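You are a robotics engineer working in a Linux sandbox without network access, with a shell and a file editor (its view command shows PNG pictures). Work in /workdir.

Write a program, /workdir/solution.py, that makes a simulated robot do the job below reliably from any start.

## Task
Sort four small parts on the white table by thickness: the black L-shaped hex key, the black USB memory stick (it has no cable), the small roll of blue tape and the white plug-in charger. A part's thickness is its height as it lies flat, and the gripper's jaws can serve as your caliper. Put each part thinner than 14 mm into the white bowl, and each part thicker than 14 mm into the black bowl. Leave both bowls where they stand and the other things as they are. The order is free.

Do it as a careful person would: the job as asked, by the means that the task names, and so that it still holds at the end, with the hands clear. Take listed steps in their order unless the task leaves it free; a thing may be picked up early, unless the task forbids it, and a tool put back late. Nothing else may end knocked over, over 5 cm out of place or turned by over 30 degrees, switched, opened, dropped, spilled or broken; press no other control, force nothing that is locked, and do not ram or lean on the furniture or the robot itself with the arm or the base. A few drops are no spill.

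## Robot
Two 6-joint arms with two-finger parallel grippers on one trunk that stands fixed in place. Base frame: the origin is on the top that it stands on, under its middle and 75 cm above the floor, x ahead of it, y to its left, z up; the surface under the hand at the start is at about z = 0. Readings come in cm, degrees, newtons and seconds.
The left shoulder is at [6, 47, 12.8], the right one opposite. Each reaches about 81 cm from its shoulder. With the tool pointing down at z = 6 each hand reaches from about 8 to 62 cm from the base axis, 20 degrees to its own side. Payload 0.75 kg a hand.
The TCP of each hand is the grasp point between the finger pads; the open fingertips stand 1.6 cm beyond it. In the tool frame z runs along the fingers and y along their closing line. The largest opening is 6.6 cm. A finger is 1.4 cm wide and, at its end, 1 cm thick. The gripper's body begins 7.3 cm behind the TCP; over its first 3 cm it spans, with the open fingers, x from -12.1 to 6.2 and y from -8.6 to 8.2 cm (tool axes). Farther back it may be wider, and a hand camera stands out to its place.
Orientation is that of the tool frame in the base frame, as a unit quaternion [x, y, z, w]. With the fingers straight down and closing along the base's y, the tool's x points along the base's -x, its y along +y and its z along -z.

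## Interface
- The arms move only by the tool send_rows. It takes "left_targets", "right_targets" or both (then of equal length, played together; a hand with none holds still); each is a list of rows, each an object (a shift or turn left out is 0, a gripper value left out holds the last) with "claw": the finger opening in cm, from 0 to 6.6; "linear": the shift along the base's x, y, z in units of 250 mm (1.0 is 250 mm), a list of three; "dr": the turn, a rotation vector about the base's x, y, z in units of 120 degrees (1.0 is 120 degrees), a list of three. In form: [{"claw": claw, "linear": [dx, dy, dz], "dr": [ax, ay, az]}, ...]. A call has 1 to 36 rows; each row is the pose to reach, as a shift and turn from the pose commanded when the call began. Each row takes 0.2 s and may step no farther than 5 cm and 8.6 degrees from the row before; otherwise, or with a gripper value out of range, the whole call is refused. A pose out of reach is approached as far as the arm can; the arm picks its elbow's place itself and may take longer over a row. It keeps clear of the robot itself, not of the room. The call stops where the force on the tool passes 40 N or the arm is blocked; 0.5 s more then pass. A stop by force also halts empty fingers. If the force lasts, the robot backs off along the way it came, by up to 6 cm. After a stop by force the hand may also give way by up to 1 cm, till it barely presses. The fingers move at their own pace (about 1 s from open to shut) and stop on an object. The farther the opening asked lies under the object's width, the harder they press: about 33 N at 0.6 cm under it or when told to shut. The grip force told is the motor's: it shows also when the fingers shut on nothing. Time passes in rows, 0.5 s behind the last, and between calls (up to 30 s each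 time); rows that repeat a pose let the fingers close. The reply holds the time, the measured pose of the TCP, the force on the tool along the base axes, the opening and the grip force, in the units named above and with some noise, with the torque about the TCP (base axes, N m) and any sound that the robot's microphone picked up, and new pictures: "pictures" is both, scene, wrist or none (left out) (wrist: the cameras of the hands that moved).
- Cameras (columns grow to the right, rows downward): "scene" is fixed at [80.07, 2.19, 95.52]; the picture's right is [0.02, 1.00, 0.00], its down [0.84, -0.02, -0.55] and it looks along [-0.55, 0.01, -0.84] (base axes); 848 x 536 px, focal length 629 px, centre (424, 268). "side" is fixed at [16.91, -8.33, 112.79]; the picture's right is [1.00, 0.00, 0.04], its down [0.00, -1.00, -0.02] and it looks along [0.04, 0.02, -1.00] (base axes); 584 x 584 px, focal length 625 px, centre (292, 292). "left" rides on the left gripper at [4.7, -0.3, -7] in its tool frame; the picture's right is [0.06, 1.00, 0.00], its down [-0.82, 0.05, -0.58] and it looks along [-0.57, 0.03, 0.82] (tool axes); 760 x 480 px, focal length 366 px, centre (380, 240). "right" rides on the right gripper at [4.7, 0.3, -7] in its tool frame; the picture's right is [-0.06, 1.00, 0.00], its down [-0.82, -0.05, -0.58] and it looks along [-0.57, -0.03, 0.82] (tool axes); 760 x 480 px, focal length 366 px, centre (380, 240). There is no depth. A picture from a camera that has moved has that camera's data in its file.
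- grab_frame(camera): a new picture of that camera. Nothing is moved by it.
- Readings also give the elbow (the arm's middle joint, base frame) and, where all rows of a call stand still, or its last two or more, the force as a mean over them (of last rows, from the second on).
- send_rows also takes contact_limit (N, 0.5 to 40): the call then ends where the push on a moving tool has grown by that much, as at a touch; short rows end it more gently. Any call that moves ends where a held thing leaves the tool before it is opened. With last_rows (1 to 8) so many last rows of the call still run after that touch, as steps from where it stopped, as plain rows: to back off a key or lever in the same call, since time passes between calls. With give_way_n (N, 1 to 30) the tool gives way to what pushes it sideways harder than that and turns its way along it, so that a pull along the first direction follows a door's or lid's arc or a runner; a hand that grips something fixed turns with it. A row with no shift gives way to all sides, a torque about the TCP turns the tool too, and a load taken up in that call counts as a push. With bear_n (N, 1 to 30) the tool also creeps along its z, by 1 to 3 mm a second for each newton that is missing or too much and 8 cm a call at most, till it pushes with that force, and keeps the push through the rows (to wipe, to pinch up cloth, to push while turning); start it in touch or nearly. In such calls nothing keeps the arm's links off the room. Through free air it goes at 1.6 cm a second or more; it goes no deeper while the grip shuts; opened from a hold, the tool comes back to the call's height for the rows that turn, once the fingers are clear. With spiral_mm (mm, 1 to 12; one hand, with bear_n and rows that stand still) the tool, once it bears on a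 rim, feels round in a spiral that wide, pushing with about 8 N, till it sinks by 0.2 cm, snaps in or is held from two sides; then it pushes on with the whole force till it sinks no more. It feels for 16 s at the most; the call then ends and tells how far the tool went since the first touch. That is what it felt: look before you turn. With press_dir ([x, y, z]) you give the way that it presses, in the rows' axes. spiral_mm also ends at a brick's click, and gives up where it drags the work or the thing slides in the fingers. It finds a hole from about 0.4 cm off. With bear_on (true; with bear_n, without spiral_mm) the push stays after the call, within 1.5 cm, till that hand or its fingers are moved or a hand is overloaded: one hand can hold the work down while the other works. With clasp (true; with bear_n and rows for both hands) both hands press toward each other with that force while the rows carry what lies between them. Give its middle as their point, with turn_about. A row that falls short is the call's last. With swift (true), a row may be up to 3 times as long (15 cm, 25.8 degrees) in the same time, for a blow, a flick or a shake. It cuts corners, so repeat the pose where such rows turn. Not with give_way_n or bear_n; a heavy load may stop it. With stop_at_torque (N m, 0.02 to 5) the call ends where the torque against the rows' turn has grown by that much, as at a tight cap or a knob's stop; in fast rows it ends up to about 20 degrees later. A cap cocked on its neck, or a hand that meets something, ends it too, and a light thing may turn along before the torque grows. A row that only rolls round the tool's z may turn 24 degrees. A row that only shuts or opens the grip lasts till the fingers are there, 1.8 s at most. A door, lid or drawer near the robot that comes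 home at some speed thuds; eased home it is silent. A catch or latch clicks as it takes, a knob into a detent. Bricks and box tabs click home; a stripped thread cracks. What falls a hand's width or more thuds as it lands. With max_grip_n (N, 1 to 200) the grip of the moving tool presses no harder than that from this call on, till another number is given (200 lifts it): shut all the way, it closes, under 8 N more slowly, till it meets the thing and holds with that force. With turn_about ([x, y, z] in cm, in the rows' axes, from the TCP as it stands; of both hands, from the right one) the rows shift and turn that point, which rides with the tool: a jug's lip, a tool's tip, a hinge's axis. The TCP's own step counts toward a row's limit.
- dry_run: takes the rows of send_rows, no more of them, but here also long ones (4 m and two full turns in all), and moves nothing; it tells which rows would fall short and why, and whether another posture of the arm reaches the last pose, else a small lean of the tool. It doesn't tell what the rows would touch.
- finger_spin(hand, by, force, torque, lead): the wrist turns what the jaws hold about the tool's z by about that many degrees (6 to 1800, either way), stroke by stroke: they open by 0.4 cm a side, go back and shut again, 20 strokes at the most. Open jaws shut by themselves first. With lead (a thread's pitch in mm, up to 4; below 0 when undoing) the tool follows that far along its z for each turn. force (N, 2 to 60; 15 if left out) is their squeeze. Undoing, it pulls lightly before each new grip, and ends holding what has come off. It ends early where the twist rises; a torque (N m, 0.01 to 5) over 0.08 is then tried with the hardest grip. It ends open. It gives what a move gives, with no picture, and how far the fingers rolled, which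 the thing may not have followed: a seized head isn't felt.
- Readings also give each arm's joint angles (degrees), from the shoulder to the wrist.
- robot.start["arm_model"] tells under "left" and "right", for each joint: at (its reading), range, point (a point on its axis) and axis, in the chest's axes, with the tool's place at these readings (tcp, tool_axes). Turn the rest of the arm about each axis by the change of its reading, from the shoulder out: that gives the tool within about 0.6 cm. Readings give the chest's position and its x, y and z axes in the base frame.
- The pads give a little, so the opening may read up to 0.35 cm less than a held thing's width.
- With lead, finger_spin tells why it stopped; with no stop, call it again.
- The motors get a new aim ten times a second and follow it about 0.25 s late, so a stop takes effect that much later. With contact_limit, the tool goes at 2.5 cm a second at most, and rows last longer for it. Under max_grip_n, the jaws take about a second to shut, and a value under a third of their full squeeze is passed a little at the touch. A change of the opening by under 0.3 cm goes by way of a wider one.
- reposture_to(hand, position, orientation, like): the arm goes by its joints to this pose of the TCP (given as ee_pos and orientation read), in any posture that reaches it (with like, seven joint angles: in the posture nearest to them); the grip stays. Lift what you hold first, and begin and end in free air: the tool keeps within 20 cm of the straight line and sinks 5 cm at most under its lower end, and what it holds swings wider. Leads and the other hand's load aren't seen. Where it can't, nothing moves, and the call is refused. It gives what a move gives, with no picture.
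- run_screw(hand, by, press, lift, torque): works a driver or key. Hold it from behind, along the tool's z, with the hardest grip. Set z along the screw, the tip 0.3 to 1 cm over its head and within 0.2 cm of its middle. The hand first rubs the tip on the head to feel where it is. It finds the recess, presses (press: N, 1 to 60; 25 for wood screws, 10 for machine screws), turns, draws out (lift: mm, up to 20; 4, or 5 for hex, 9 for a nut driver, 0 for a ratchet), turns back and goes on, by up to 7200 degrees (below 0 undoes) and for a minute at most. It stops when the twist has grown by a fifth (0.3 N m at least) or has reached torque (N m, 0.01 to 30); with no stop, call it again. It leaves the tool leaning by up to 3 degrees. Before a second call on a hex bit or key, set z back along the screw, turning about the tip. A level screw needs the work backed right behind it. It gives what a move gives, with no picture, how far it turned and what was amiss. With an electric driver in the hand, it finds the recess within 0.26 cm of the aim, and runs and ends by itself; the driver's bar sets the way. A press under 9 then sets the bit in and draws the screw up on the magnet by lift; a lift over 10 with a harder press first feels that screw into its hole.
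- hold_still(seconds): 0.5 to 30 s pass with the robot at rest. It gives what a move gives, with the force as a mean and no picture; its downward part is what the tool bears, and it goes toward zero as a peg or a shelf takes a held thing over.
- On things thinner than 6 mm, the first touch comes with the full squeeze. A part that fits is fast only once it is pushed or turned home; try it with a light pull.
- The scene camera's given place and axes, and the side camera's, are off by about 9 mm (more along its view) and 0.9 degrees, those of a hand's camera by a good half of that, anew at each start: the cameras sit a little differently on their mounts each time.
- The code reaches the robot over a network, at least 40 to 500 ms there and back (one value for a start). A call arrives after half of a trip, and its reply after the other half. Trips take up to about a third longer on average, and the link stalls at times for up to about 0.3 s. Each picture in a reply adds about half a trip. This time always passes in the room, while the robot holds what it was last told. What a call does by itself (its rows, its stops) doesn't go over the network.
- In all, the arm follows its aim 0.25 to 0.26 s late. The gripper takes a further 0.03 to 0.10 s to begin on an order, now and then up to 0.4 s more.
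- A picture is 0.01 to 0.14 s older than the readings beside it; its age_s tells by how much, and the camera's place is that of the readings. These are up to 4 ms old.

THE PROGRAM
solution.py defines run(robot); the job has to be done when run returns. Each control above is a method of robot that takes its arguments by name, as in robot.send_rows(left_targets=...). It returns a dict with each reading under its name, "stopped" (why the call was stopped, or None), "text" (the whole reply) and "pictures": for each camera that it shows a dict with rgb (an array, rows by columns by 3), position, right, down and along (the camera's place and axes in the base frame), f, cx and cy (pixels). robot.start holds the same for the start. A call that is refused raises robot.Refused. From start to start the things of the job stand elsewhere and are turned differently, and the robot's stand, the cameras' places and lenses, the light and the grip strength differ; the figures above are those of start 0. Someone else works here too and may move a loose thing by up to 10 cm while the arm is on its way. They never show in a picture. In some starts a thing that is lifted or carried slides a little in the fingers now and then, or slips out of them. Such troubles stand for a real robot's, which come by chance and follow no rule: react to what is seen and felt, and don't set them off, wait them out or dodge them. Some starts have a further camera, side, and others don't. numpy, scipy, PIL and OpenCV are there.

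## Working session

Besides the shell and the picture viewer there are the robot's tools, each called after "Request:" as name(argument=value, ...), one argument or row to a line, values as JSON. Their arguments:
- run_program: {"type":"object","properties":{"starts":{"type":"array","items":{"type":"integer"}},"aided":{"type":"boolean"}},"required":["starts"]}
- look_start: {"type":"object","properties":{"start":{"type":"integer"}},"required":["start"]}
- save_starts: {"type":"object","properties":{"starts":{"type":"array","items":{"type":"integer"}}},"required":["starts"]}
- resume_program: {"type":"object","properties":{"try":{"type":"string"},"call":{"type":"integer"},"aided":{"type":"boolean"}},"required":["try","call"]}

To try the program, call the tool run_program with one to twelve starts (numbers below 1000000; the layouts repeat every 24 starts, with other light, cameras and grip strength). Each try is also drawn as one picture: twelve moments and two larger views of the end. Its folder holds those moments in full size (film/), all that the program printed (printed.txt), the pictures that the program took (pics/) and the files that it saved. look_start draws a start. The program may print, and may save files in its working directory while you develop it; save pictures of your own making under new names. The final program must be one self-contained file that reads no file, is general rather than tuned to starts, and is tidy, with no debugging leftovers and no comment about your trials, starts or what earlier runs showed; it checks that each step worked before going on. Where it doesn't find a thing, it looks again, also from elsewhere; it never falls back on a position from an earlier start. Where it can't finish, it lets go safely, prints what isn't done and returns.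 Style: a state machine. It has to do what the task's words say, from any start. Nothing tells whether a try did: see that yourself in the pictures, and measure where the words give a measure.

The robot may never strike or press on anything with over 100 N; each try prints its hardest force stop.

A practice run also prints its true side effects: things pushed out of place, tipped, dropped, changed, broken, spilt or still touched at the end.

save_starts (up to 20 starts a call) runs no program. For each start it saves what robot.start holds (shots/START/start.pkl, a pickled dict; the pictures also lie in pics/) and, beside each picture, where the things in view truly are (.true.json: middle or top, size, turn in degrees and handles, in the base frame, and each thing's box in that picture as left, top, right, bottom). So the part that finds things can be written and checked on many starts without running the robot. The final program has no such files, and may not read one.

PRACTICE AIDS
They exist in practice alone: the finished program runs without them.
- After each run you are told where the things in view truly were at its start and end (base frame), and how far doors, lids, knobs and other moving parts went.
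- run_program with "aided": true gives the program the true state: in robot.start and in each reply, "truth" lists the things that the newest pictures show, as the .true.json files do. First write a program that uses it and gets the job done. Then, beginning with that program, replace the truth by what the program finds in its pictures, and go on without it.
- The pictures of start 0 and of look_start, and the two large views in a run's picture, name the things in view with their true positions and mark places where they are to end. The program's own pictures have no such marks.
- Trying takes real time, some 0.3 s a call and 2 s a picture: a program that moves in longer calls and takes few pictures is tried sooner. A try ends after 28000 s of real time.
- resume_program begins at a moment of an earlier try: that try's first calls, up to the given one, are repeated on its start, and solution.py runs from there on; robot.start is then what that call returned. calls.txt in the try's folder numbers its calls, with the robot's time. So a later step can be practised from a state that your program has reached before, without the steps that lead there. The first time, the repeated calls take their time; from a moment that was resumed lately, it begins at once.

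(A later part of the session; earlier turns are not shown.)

```bash
cd /workdir && ls && ls dev runs | head -150 && wc -l dev/m_*.py && cat dev/build.sh && cat dev/m_head.py dev/m_motion.py
```

```text
dev
pics
runs
shots
solution.py
start0
dev:
an_dry.py
an_dry2.py
base.py
build.sh
ch.py
collect.py
data.py
dbg_edge.py
ev_bb.py
ev_bowl.py
ev_fixed.py
ev_t.py
ev_wrist.py
exp1.py
fp.py
geo.py
inb.py
lib.py
m0.jpg
m1.jpg
m2.jpg
m3.jpg
m_find.py
m_head.py
m_job.py
m_motion.py
m_view.py
mont.py
mont2.py
moves.py
ov.py
res.py
sat.py
show.py
slide.py
sub.py
tab.py
tab2.py
tips.py
tips2.py
wb.py
wrap.py
x_drop.py
x_dry.py
x_lift.py

runs:
003_start0
004_start3
005_start30
005_start33
005_start4
005_start5
006_start30
006_start4
007_start0
007_start5
008_start5
009_start0
009_start21
009_start4
009_start5
010_start4
011_start4
012_start4
013_start10
013_start13
013_start14
013_start18
013_start22
013_start4
014_start10
015_start1
015_start10
015_start11
015_start2
015_start6
015_start7
015_start8
015_start9
016_start12
016_start15
016_start16
016_start17
  271 dev/m_find.py
   15 dev/m_head.py
  599 dev/m_job.py
  292 dev/m_motion.py
  116 dev/m_view.py
 1293 total
#!/bin/bash
cd /workdir
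cat dev/m_head.py dev/m_motion.py dev/m_view.py dev/m_find.py dev/m_job.py > solution.py
if [ "$1" != final ]; then cat dev/wrap.py >> solution.py; echo "DROP_SIDE=${DROP_SIDE:-False}" >> solution.py; [ -n "$1" ] && cat "$1" >> solution.py; fi
python3 -c "import solution" && rm -rf __pycache__
"""Sorts four small parts into two bowls by their measured thickness.

The fixed cameras give leads, a hand camera confirms them and guides the hand, and the jaws
take the measure. Lengths are in cm and angles in degrees, in the base frame unless noted.
"""
import heapq
import itertools
from collections import Counter
from dataclasses import dataclass, field
from enum import Enum, auto

import cv2
import numpy as np
from scipy import fft, ndimage
from scipy.spatial.transform import Rotation

# --------------------------------------------------------------------------------------
# Poses and the room that the hand needs
# --------------------------------------------------------------------------------------

FINGERS_DOWN = Rotation.from_quat([0, 1, 0, 0])
MAX_GAP = 6.6
TIPS = np.array([0, 0, 1.6])        # these three in the tool frame
WRIST = np.array([0, 0, -20.0])
LENS = np.array([4.7, 0, -7.0])
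REACH = 58.5                        # shoulder to wrist, with the elbow still bent
MAX_ROLL = 155.0                    # the wrist's turn against the arm's heading


def wrap(angle):
    return (angle + 180.0) % 360.0 - 180.0


def unit(angle):
    return np.array([np.cos(np.radians(angle)), np.sin(np.radians(angle))])


def bearing(vector):
    return float(np.degrees(np.arctan2(vector[1], vector[0])))


def spin(angle):
    """The plane rotation by this angle, for row vectors."""
    return np.array([unit(angle), unit(angle + 90)])


def apart(a, b):
    """The distance between two places as seen from above."""
    return float(np.hypot(a[0] - b[0], a[1] - b[1]))


@dataclass
class Pose:
    """A TCP pose. The hand camera faces along yaw; the fingertips lean toward lean."""
    place: np.ndarray
    yaw: float
    lean: np.ndarray = field(default_factory=lambda: np.zeros(2))

    def __post_init__(self):
        self.place = np.array(self.place, float)
        self.turn = (Rotation.from_rotvec([self.lean[1], -self.lean[0], 0], degrees=True)
                     * Rotation.from_rotvec([0, 0, self.yaw], degrees=True) * FINGERS_DOWN)
        self.axes = self.turn.as_matrix()

    @staticmethod
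    def read(place, quaternion):
        turn = Rotation.from_quat(quaternion)
        fingers = turn.apply([0, 0, 1])
        lean = np.degrees(np.arccos(np.clip(-fingers[2], -1, 1))) * unit(bearing(fingers))
        upright = Rotation.from_rotvec([-lean[1], lean[0], 0], degrees=True) * turn
        return Pose(place, bearing(upright.apply([-1, 0, 0])), lean)

    def point(self, in_tool):
        return self.place + np.asarray(in_tool) @ self.axes.T

    def shifted(self, by):
        return Pose(self.place + by, self.yaw, self.lean)

    def raised(self, by):
        return self.shifted([0, 0, by])

    def at_least(self, height):
        return self.raised(max(0.0, height - self.place[2]))

    def tip_height(self, gap):
        """The height of the lowest corner of the fingertips."""
        corners = [TIPS + (x, y, 0) for x in (-0.4, 0.4) for y in (-gap / 2, gap / 2)]
        return float(self.point(corners)[:, 2].min())


def hand_points(gap):
    """Points on the skin of the fingers, the rail, the camera mounts and the wrist (tool frame)."""
    points = []
    for z, width, thickness in ((1.6, 0.5, 0.3), (0, 0.8, 1.0), (-2.5, 1.4, 1.8), (-5, 2.0, 2.6)):
        points += [(x, side * (gap / 2 + y), z)
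                   for x in (-width, width) for side in (-1, 1) for y in (0, thickness)]
    points += itertools.product((-3, 0, 3), (-8.6, -6, -3, 0, 3, 6, 8.6), (-7.5, -10.3))
    points += itertools.product((-12.1, -9, -6), (-3, 0, 3), (-8.5, -12))
    points += itertools.product((4.6, 6.2), (-1.2, 1.2), (-7, -9))
    points += itertools.product((-3, 3), (-3, 3), (-14, -20))
    return np.array(points, float)


@dataclass
class Post:
    """An upright round obstacle; its radius runs from foot to top."""
    centre: np.ndarray
    foot: float
    top: float
    height: float
    hollow: bool = False

    def distance(self, points):
        radial = np.linalg.norm(points[..., :2] - self.centre, axis=-1)
        wall = np.array([self.top - self.foot, self.height])
        offset = np.stack([radial - self.foot, points[..., 2]], axis=-1)
        along = np.clip(offset @ wall / (wall @ wall), 0, 1)
        to_wall = np.linalg.norm(offset - along[..., None] * wall, axis=-1)
        if self.hollow:
            return to_wall
        inside = offset[..., 0] < wall[0] * np.clip(points[..., 2] / self.height, 0, 1)
        return np.where(inside, np.maximum(points[..., 2] - self.height, -to_wall), to_wall)


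@dataclass
class Rod:
    """An obstacle round a line segment."""
    start: np.ndarray
    end: np.ndarray
    radius: float

    def distance(self, points):
        line = self.end - self.start
        along = np.clip((points - self.start) @ line / (line @ line), 0, 1)
        return np.linalg.norm(points - self.start - along[..., None] * line, axis=-1) - self.radius


def robot_body(shoulders):
    """The robot's fixed parts: the mast with its foot, and the arms' bases."""
    body = [Post(np.zeros(2), 4.9, 4.9, 4.5), Post(np.zeros(2), 4.2, 2.2, 10.5),
            Rod(np.array([0, 0, 8.0]), np.array([-17, 0, 60.0]), 1.8)]
    for shoulder in shoulders:
        body += [Post(shoulder[:2], 10.0, 10.0, 1.0), Post(shoulder[:2], 7.0, 7.0, 9.0),
                 Post(shoulder[:2], 7.0, 4.0, 17.0)]
    return body


def distance(points, obstacles):
    return np.min([np.full(points.shape[:-1], 99.0)] + [each.distance(points) for each in obstacles], axis=0)


def clearance(poses, points, obstacles):
    """For each pose, the least distance from these tool-frame points to any obstacle."""
    return distance(np.array([pose.point(points) for pose in poses]), obstacles).min(axis=1)


def hidden(eye, points, obstacles, margin=0.0):
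    """Which of the points an obstacle, grown by the margin, hides from the eye."""
    rays = points + np.geomspace(0.003, 1, 40)[:, None, None] * (eye - points)
    return np.any(distance(rays, obstacles) < margin, axis=0)


# --------------------------------------------------------------------------------------
# One arm
# --------------------------------------------------------------------------------------

class Setback(Exception):
    """A step did not work out."""


class Arm:
    def __init__(self, robot, name):
        self.robot, self.name = robot, name
        start = robot.start
        self.shoulder = np.add(start["arm_model"][name]["point"][1], start["chest position"])
        self.reply = start
        self.aim = self.pose            # the pose last commanded
        self.mount = np.zeros(3)        # how far the camera sits off its given place (tool frame)

    @property
    def pose(self):
        return Pose.read(self.reply[self.name + "_ee_pos"], self.reply[self.name + "_orientation"])

    @property
    def gap(self):
        return self.reply[self.name + "_finger_gap"]

    @property
    def force(self):
        """The upward force on the tool, the joints' friction included."""
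        return self.reply[self.name + "_force"][2]

    def heading(self, place):
        return bearing(place[:2] - self.shoulder[:2])

    def roll(self, pose):
        return wrap(pose.yaw - self.heading(pose.place))

    def stretch(self, pose):
        return float(np.linalg.norm(pose.point(WRIST) - self.shoulder))

    def eased(self, pose):
        """The pose, with the fingers leaning outward as far as the reach demands."""
        outward = unit(self.heading(pose.place))
        while self.stretch(pose) > REACH and pose.lean @ outward < 40:
            pose = Pose(pose.place, pose.yaw, pose.lean + 3 * outward)
        return pose

    def between(self, a, b, step):
        """Evenly spaced poses after a up to b, swinging round the shoulder."""
        def polar(pose):
            heading = self.heading(pose.place)
            return np.r_[apart(pose.place, self.shoulder), heading, pose.place[2],
                         self.roll(pose), pose.lean @ spin(-heading)]

        first, change = polar(a), polar(b) - polar(a)
        arc = np.radians(change[1]) * max(first[0], first[0] + change[0])
        length = np.linalg.norm([change[0], arc, change[2]])
        turn = abs(change[1] + change[3]) + np.linalg.norm(change[4:]) + 0.7 * abs(change[1])
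        count = int(np.ceil(max(length / step, turn / 8.0, 1)))
        poses = []
        for share in np.arange(1, count + 1) / count:
            radius, heading, z, roll, *lean = first + share * change
            place = np.r_[self.shoulder[:2] + radius * unit(heading), z]
            poses.append(Pose(place, heading + roll, lean @ spin(heading)))
        return poses

    def path(self, waypoints, step=4.0):
        corners = [self.aim, *waypoints]
        return [pose for a, b in zip(corners, corners[1:]) for pose in self.between(a, b, step)]

    def rows(self, poses, gap):
        claw = {} if gap is None else {"claw": float(np.clip(gap, 0, MAX_GAP))}
        rows = [{"linear": ((pose.place - self.aim.place) / 25).tolist(),
                 "dr": ((pose.turn * self.aim.turn.inv()).as_rotvec(degrees=True) / 120).tolist(),
                 **claw} for pose in poses]
        return {self.name + "_targets": rows}

    def send(self, poses, gap=None):
        """Plays the poses, in calls short enough to turn by less than half a turn."""
        for first in range(0, len(poses), 21):
            batch = poses[first:first + 21]
            try:
                self.reply = self.robot.send_rows(**self.rows(batch, gap))
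            except self.robot.Refused as refusal:
                raise Setback(f"a move was refused: {refusal}") from refusal
            if self.reply["stopped"] or "out of reach" in self.reply["text"]:
                self.aim = self.pose
                raise Setback(f"a move ended early: {self.reply['stopped'] or 'out of reach'}")
            self.aim = batch[-1]
        if np.linalg.norm(self.aim.place - self.pose.place) > 3.5:
            self.aim = self.pose

    def move(self, *waypoints, gap=None, step=4.0):
        poses = self.path(waypoints, step)
        self.send(poses + poses[-1:], gap)

    def nudge(self, target, gap=None):
        """Moves by the difference between the target and the measured pose."""
        now = self.pose
        self.move(Pose(self.aim.place + target.place - now.place,
                       self.aim.yaw + wrap(target.yaw - now.yaw),
                       self.aim.lean + target.lean - now.lean), gap=gap, step=1.5)

    def set_gap(self, gap):
        self.send([self.aim] * 2, gap)

    def touch(self, target):
        """Sinks toward the target in small steps till the fingertips rest; returns their height.

        They rest when the hand lags behind a step and the upward force passes the joints' friction.
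        """
        fine = np.interp(apart(target.place, self.shoulder), (18, 40), (0.18, 0.3))
        friction, slowed = 6.0, False
        while True:
            before = self.pose.place
            above = before[2] - target.place[2]
            if above < -1.2:
                raise Setback("the fingertips met nothing")
            step = 0.7 if above > 1.3 and not slowed else fine
            aside = 0.7 * (target.place - before)[:2] * (above > 0.6 and not slowed)
            self.move(self.aim.shifted([*aside, -step]))
            sunk = before[2] - self.pose.place[2]
            slowed = sunk < 0.75 * step and self.force > friction + 2
            if sunk < 0.35 * step and self.force > friction + 6:
                height = self.pose.tip_height(self.gap)
                self.ease_off(0.6 * fine)
                return height
            if sunk > 0.9 * step:
                friction = max(friction, self.force)

    def ease_off(self, step):
        """Takes the push off the fingertips without lifting them."""
        rest = self.pose.place[2]
        for _ in range(5):
            self.move(self.aim.raised(step))
            if self.force < 1.5 or self.pose.place[2] > rest + 0.05:
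                break

    def can_reach(self, waypoints, gap):
        """Asks the robot whether it can run through these poses without meeting itself."""
        way, last = self.path(waypoints[:-1], 12.0), self.between([self.aim, *waypoints][-2], waypoints[-1], 2.0)
        poses = [pose for run, most in ((way, 26), (last, 10)) for pose in run[::-(len(run) // most + 1)][::-1]]
        try:
            return "fall short" not in self.robot.dry_run(**self.rows(poses, gap))["text"]
        except self.robot.Refused:
            return False
```

```bash
cd /workdir && cat dev/m_view.py dev/m_find.py
```

```text
# --------------------------------------------------------------------------------------
# Pictures
# --------------------------------------------------------------------------------------

def sample(image, pixels, border=cv2.BORDER_REPLICATE):
    """The image's values at these pixels (column, row)."""
    where = np.clip(pixels, -9, 9999).astype(np.float32).reshape(-1, pixels.shape[-2], 2)
    values = cv2.remap(image, where, None, cv2.INTER_LINEAR, borderMode=border)
    return values.reshape(pixels.shape[:-1] + image.shape[2:])


def finger_edge(side, gap):
    """The corners of one finger's outline as the hand camera sees it (tool frame)."""
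    corners = np.array([[1.28, 1.42, -1.0], [0.77, 0.2, 1.62], [0.77, 0, 1.62],
                        [-0.21, 0, 1.62], [-1.19, 0.27, -1.0]])
    corners[:, 1] = side * (corners[:, 1] + gap / 2)
    return corners


class View:
    """A picture with its camera. A hand camera's view also knows where the fingers are."""

    def __init__(self, picture, body, hand=None, gap=MAX_GAP, mount=(0, 0, 0)):
        self.body, self.hand, self.gap = body, hand, gap
        self.axes = np.array([picture["right"], picture["down"], picture["along"]], float)
        self.position = np.array(picture["position"], float)
        self.focal = picture["f"]
        self.centre = np.array([picture["cx"], picture["cy"]]) - 0.5
        rgb = cv2.GaussianBlur(np.asarray(picture["rgb"], np.float32), (0, 0), 0.8)
        self.free = np.ones(rgb.shape[:2], np.float32)
        self.enough = 0.35              # the share of an outline that has to be in view
        if hand is not None:
            self.position += hand.axes @ mount
            self.cover_fingers()
        grey = rgb.mean(axis=2)
        low, high = np.percentile(grey[self.free > 0], [70, 90])
        table = np.median(rgb[(grey >= low) & (grey <= high) & (self.free > 0)], axis=0)
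        red, green, blue = cv2.split(rgb / np.maximum(table, 1))
        low, high = np.minimum(np.minimum(red, green), blue), np.maximum(np.maximum(red, green), blue)
        warmth = (red - blue) / (red + blue + 0.1)
        neutral = high - low < 0.12
        gloss = 0.0 if hand is None else 0.25           # from close up, black shows highlights this bright
        self.channels = {"dark": -np.log(high + 0.05), "black": -np.log(np.maximum(high, gloss) + 0.05),
                         "white": np.log(low + 0.05),
                         "blue": np.clip(-warmth, 0, 0.4),
                         "cream": np.clip(cv2.GaussianBlur(warmth, (0, 0), 1.5), -0.02, 0.04)}
        masks = {"dark": neutral & (high < 0.68), "black": high < 0.5, "white": neutral & (low > 0.6),
                 "blue": warmth < -0.17, "cream": (high - low < 0.16) & (low > 0.6)}
        self.masks = {name: mask.astype(np.float32) for name, mask in masks.items()}

    def project(self, points):
        seen = (points - self.position) @ self.axes.T
        return self.centre + self.focal * seen[..., :2] / np.maximum(seen[..., 2:], 1e-3)

    def sees(self, pixels):
        return sample(self.free, pixels, cv2.BORDER_CONSTANT) > 0.99

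    def share(self, channel, points):
        """The share of these points, of those in view, that have the channel's colour."""
        pixels = self.project(points)
        seen = self.sees(pixels)
        return float(sample(self.masks[channel], pixels)[seen].sum() / max(seen.sum(), 1))

    def cover_fingers(self):
        for side in (-1, 1):
            _, _, near, far, root = self.project(self.hand.point(finger_edge(side, self.gap)))
            outward = np.array([side, 0])
            corners = [near + 900 * outward + [0, 130], near - 5 * outward - [0, 5],
                       far - 5 * outward, far + 9 * (root - far) - 5 * outward, [380 + 2000 * side, 2000]]
            cv2.fillPoly(self.free, [np.round(corners).astype(np.int32)], 0)

    def cover(self, points):
        """Leaves out what lies behind these points, such as a thing in the fingers."""
        hull = cv2.convexHull(np.round(self.project(points)).astype(np.int32))
        cv2.fillPoly(self.free, [hull], 0)
        cv2.polylines(self.free, [hull], True, 0, 30)
        self.enough = 0.22

    def plan(self, image, corner, size, height, scale):
        """The image as seen from above on a level plane; rows run along y, columns along x."""
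        camera = np.array([[self.focal, 0, self.centre[0]], [0, self.focal, self.centre[1]], [0, 0, 1]])
        plane = np.column_stack([[1 / scale, 0, 0], [0, 1 / scale, 0],
                                 np.r_[corner, height] - self.position])
        shape = tuple(int(n) for n in np.multiply(size, scale))
        warped = cv2.warpPerspective(image, camera @ self.axes @ plane, shape,
                                     flags=cv2.INTER_LINEAR | cv2.WARP_INVERSE_MAP)
        a, b, c = self.axes[2] @ plane
        warped[a * np.arange(shape[0]) + b * np.arange(shape[1])[:, None] + c < 1] = 0
        return warped


def find_mount(views):
    """How far a hand camera sits off its given place (tool frame), from the fingers' outline."""
    def contrast(view, offsets, width):
        points, runs = [], []
        for side in (-1, 1):
            corners = finger_edge(side, view.gap)
            for first in (0, 2, 3):
                run = corners[first + 1] - corners[first]
                points += [corners[first] + share * run for share in np.linspace(0.05, 0.95, 9)]
                runs += [-side * run] * 9
        points = np.array(points) - offsets[:, None]
        pixels = view.project(view.hand.point(points))
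        run = view.project(view.hand.point(points + 0.01 * np.array(runs))) - pixels
        out = width * run[..., ::-1] * [1, -1] / np.linalg.norm(run, axis=-1, keepdims=True)
        dark = view.channels["dark"]
        return np.tanh((sample(dark, pixels - out) - sample(dark, pixels + out)) / 0.7).mean(axis=1)

    best = np.zeros(3)
    for span, count, width in ((1.8, 19, 6.0), (0.25, 9, 3.0), (0.08, 7, 1.5)):
        offsets = best + np.array(list(itertools.product(np.linspace(-span, span, count), repeat=3)))
        scores = np.mean([contrast(view, offsets, width) for view in views], axis=0)
        best = offsets[np.argmax(scores)]
    return best


# --------------------------------------------------------------------------------------
# The things of the job, and finding them by their outlines
# --------------------------------------------------------------------------------------

@dataclass
class Grip:
    """Where the jaws take a thing, in its own frame: they close along across, over width."""
    point: tuple
    across: float
    width: float
    cost: float = 0.0


@dataclass
class Look:
    """How a thing looks when it lies one way, in its own frame.

    The outline runs round its top (upper) and its foot (lower); inward points to the side
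    where the channel is higher, by at least step. core holds points of the thing's own colour.
    """
    channel: str
    step: float
    upper: np.ndarray
    lower: np.ndarray
    inward: np.ndarray
    core: np.ndarray
    period: float
    grips: list = field(default_factory=list)

    @property
    def height(self):
        return float(self.upper[:, 2].max())

    @property
    def radius(self):
        return float(np.linalg.norm(self.upper[:, :2], axis=1).max())

    @property
    def is_bowl(self):
        return not self.grips


def level(points, z):
    return np.column_stack([points, np.full(len(points), z)])


def circle(radius, count=48):
    return radius * unit(np.arange(count) * 360 / count).T


def trace(chains):
    """Points along counter-clockwise chains of corners, with their inward normals."""
    points, inward = [], []
    for spacing, *corners in chains:
        for a, b in zip(corners, corners[1:]):
            run = np.subtract(b, a)
            count = max(1, round(np.linalg.norm(run) / spacing))
            points += [a + run * (i + 0.5) / count for i in range(count)]
            inward += [unit(bearing(run) + 90)] * count
    return np.array(points), np.array(inward)


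def block_look(channel, step, length, width, foot, top):
    x, y, cut = length / 2, width / 2, 0.12 * width
    points, inward = trace([(0.3, (cut - x, -y), (x - cut, -y)), (0.3, (x, cut - y), (x, y - cut)),
                            (0.3, (x - cut, y), (cut - x, y)), (0.3, (-x, y - cut), (-x, cut - y))])
    return Look(channel, step, level(points, top), level(points, foot), inward,
                level(points * 0.7, top), 180, [Grip((0, 0), 90, width)])


def key_look(side):
    """The hex key, its long leg along x and its short leg toward side * y."""
    points, inward = trace([(0.5, (3.75, 0.27), (-4.75, 0.27), (-4.75, -0.27), (3.9, -0.27)),
                            (0.25, (3.9, -0.27), (4.5, -0.02), (4.75, 0.6), (4.75, 3.3), (4.2, 3.3),
                             (4.2, 0.75), (3.75, 0.27))])
    points, inward = points * [1, side], inward * [1, side]
    outline = level(points, 0.25)
    grips = [Grip((x, 0), 90, 0.55, 0.4 * abs(x - 1)) for x in (-3.5, -2, -0.5, 1, 2.5)]
    grips.append(Grip((4.48, 2.0 * side), 0, 0.55, 2.0))
    return Look("dark", 0.5, outline, outline, inward, level(points + 0.27 * inward, 0.25), 360, grips)


def tape_look():
    """The roll of tape; it is taken by its wall, with one finger in the hole."""
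    outer, inner = circle(3.05, 40), circle(2.0, 20)
    return Look("blue", 0.08, level(np.r_[outer, inner], 1.9), np.r_[level(outer, 0), level(inner, 1.9)],
                np.r_[circle(-1, 40), circle(1, 20)], level(circle(2.5, 24), 1.9), 0,
                [Grip(2.4 * unit(angle), angle, 1.35) for angle in range(0, 360, 20)])


def standing_tape_look():
    """The roll of tape on its edge, its axis along y."""
    arc = 3.05 * unit(np.linspace(15, 165, 12)).T
    sides = [(x, side * 0.95, z) for side in (-1, 1) for x, z in arc]
    ends = [(side * 3.05, y, 0) for side in (-1, 1) for y in (-0.6, -0.2, 0.2, 0.6)]
    inward = [(0, -np.sign(y)) for _, y, _ in sides] + [(-np.sign(x), 0) for x, _, _ in ends]
    outline, middle = np.array(sides + ends), np.array([0, 0, 3.05])
    return Look("blue", 0.08, middle + outline, middle + outline * [1, 1, -1], np.array(inward),
                middle + outline[:12] * [0.95, 0, 0.95], 180, [Grip((0, 0), 90, 1.9)])


def white_bowl_looks():
    """The white bowl shows by its bright thin rim, and as a disc creamier than the table."""
    rim, disc = level(np.r_[circle(7.7), circle(7.0)], 6.7), level(circle(7.45), 6.7)
    core = level(circle(6, 24), 6.7)
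    return [Look("white", 0.03, rim, rim, np.r_[circle(-1), circle(1)], core, 0),
            Look("cream", 0.007, disc, disc, circle(-1), core, 0)]


def black_bowl_look():
    return Look("black", 0.4, level(circle(8.5), 6.8), level(circle(5.5), 0.5), circle(-1),
                level(circle(6.8, 24), 6.8), 0)


LOOKS = {
    "hex key": [key_look(1), key_look(-1)],
    "USB stick": [block_look("dark", 0.5, 4.45, 1.8, 0.2, 0.7)],
    "tape": [tape_look()],
    "charger": [block_look("white", 0.09, 4.4, 3.5, 0.4, 2.2)],
    "white bowl": white_bowl_looks(),
    "black bowl": [black_bowl_look()],
}
TUMBLED_LOOKS = {                   # how a part may come to rest after a fall
    "USB stick": [block_look("dark", 0.5, 4.45, 0.9, 0.2, 1.6)],
    "tape": [standing_tape_look()],
    "charger": [block_look("white", 0.09, 4.4, 2.3, 0.4, 3.3), block_look("white", 0.09, 3.5, 2.3, 0.4, 4.2)],
}


@dataclass
class Sighting:
    """A thing as found: score tells how well it fits, seen what share of its outline was in view."""
    look: Look
    place: np.ndarray
    yaw: float
    score: float = 0.0
    seen: float = 1.0

    def point(self, own):
        return self.place + np.asarray(own) @ spin(self.yaw)

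    @property
    def outline(self):
        return lay_out(self.look.upper, np.r_[self.place, self.yaw, 1])

    @property
    def plain(self):
        """Whether this is beyond doubt."""
        return self.score > 0.74 if self.look.is_bowl else self.score > 0.8 and self.seen > 0.72


def lay_out(points, fits):
    """Own-frame points in the base frame, for one fit (x, y, yaw, size) or for each of many."""
    x, y, yaw, size = np.moveaxis(fits, -1, 0)[..., None]
    cos, sin = size * np.cos(np.radians(yaw)), size * np.sin(np.radians(yaw))
    return np.stack([x + cos * points[:, 0] - sin * points[:, 1],
                     y + sin * points[:, 0] + cos * points[:, 1], 0 * x + points[:, 2]], axis=-1)


def edge_contrast(view, look, fits, width, shift=0.0):
    """The contrast across each point of the outline, in steps, and which points are in view."""
    image, inward = view.channels[look.channel], level(look.inward, 0)

    def across(outline):
        inner, outer = (view.project(lay_out(outline + (shift + w) * inward, fits))
                        for w in (width, -width))
        seen = view.sees(inner) & view.sees(outer)
        return np.where(seen, sample(image, inner) - sample(image, outer), 0), seen

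    contrast, seen = across(look.upper)
    if look.lower is not look.upper:
        upper = lay_out(look.upper, fits)
        facing = np.sum((lay_out(look.upper + inward, fits) - upper) * (view.position - upper), axis=-1) < 0
        contrast = np.where(facing, np.maximum(contrast, across(look.lower)[0]), contrast)
    return contrast / look.step, seen


def colour_fit(view, look, fit):
    """The share of the thing's own colour in it, as far as it shows beside the robot's body."""
    core = lay_out(look.core, fit)
    core = core[~hidden(view.position, core, view.body, margin=1.2)]
    return view.share(look.channel, core) if len(core) > 0.22 * len(look.core) else 0.0


def propose(view, look, centre, reach, yaws, count):
    """Rough fits: where the edges in a plan view run as the outline does."""
    scale = 4.0 if look.is_bowl else 5.0 if view.hand is None else 7.0
    margin = int(np.ceil(look.radius * scale)) + 1
    corner, size = centre - reach - margin / scale, 2 * (reach + margin / scale) * np.ones(2)
    plan, free = (view.plan(image, corner, size, look.upper[:, 2].mean(), 2 * scale)
                  for image in (view.channels[look.channel], view.free))
    free = cv2.erode(free, np.ones((9, 9)))[::2, ::2] > 0.99
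    along_y, along_x = np.gradient(cv2.GaussianBlur(plan, (0, 0), 1.6)[::2, ::2])
    slope = (along_x + 1j * along_y) * free
    shape = [fft.next_fast_len(n) for n in slope.shape]
    spectrum = fft.fft2(slope / np.hypot(np.abs(slope), 0.3 * look.step), shape)
    best, best_yaw = np.full(slope.shape, -1, np.float32), np.zeros(slope.shape)
    for yaw in yaws:
        kernel = np.zeros(shape, np.complex64)
        columns, rows = np.round(look.upper[:, :2] @ spin(yaw) * scale).astype(int).T
        np.add.at(kernel, (-rows, -columns), look.inward @ spin(yaw) @ [1, -1j] / len(rows))
        match = fft.ifft2(spectrum * fft.fft2(kernel)).real[:len(slope), :slope.shape[1]]
        best_yaw[match > best] = yaw
        best = np.maximum(best, match)
    peaks = (best == ndimage.maximum_filter(best, int(1.6 * scale))) & (best > 0.1)
    rows, columns = np.array(np.nonzero(peaks[margin:-margin, margin:-margin])) + margin
    fits = np.column_stack([corner + np.column_stack([columns, rows]) / scale,
                            best_yaw[rows, columns], np.ones(len(rows))])
    ranked = (fit for fit in fits[np.argsort(-best[rows, columns])]
              if view.share(look.channel, lay_out(look.core, fit)) > 0.25 and colour_fit(view, look, fit) > 0.4)
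    return list(itertools.islice(ranked, count))


def refine(view, look, fit):
    """Fits the outline closely and rates it by its edges, its colour and the bare table round it."""
    pixel = np.linalg.norm(np.r_[fit[:2], look.height] - view.position) / view.focal
    width = max(1.4 * pixel, 0.35 if look.is_bowl else 0.1)
    steps = (-2, -1, 0, 1, 2)
    grid = np.array(list(itertools.product(steps, steps, steps if look.period else [0],
                                           [0] if view.hand is None else steps)))
    for step in (0.25, 0.12, 0.06, 0.03):
        fits = fit + grid * [step, step, np.degrees(step / look.radius), 0.08 * step]
        contrast, _ = edge_contrast(view, look, fits, max(step, width))
        fit = fits[np.argmax(np.tanh(contrast / 2.5).sum(axis=1))]
    slack = look.radius * (0.02 if view.hand is None or look.is_bowl else 0.05)
    tries = [edge_contrast(view, look, fit, width, shift) for shift in np.linspace(-slack, slack, 5)]
    found = np.clip(np.max([contrast for contrast, _ in tries], axis=0), 0, 1)
    outline = lay_out(look.upper, fit)
    exposed = distance(outline, view.body) > 0.8
    seen = tries[2][1] & exposed & ~hidden(view.position, outline, view.body)
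    score = found[seen].sum() / max(seen.sum(), view.enough * len(seen))
    score *= min(1, colour_fit(view, look, fit) / 0.75)
    if not look.is_bowl and look.channel != "blue":
        bare = max(view.share("white", lay_out((edge - level(look.inward, 0))[seen | ~seen.any()], fit))
                   for edge in (look.upper, look.lower))
        score *= min(1, bare / 0.85) ** 2
    return Sighting(look, fit[:2], float(fit[2]), float(score), seen.sum() / max(exposed.sum(), 1))


def search(view, looks, centre, reach, count=5):
    """Sightings of a thing within reach of centre (along x and y), the best first."""
    sightings = []
    for look in looks:
        yaws = np.arange(0, look.period or 1, 30 / look.radius)
        fits = propose(view, look, np.asarray(centre, float), np.asarray(reach, float), yaws, count)
        sightings += [refine(view, look, fit) for fit in fits]
    return sorted(sightings, key=lambda sighting: -sighting.score)


def track(view, last, reach):
    """The best fit that lies about as the last sighting did, even if little of it is in view."""
    yaws = last.yaw + np.arange(-12, 13, 4) * bool(last.look.period)
    fits = propose(view, last.look, last.place, np.full(2, reach), np.unique(yaws), 4)
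    sightings = [refine(view, last.look, fit) for fit in fits + [np.r_[last.place, last.yaw, 1]]]
    return max(sightings, key=lambda sighting: sighting.score - 0.05 * apart(sighting.place, last.place))


def area_in_bowl(view, bowl, channel):
    """How much of this colour lies in the bowl (cm2), thin highlights left out."""
    inside = np.zeros_like(view.free)
    rim = view.project(level(bowl.place + circle(bowl.look.radius - 1.2), bowl.look.height))
    cv2.fillPoly(inside, [np.round(rim).astype(np.int32)], 1)
    inside *= view.free
    coloured, least = view.masks[channel], 11
    if channel == "dark" and inside.any():
        coloured, least = view.channels["dark"] > np.median(view.channels["dark"][inside > 0]) + 0.36, 3
    found = (view.plan(coloured * inside, bowl.place - 9, (18, 18), 2.0, 10) > 0.5).astype(np.uint8)
    patch = cv2.getStructuringElement(cv2.MORPH_ELLIPSE, (least, least))
    return cv2.morphologyEx(found, cv2.MORPH_OPEN, patch).sum() / 100
```

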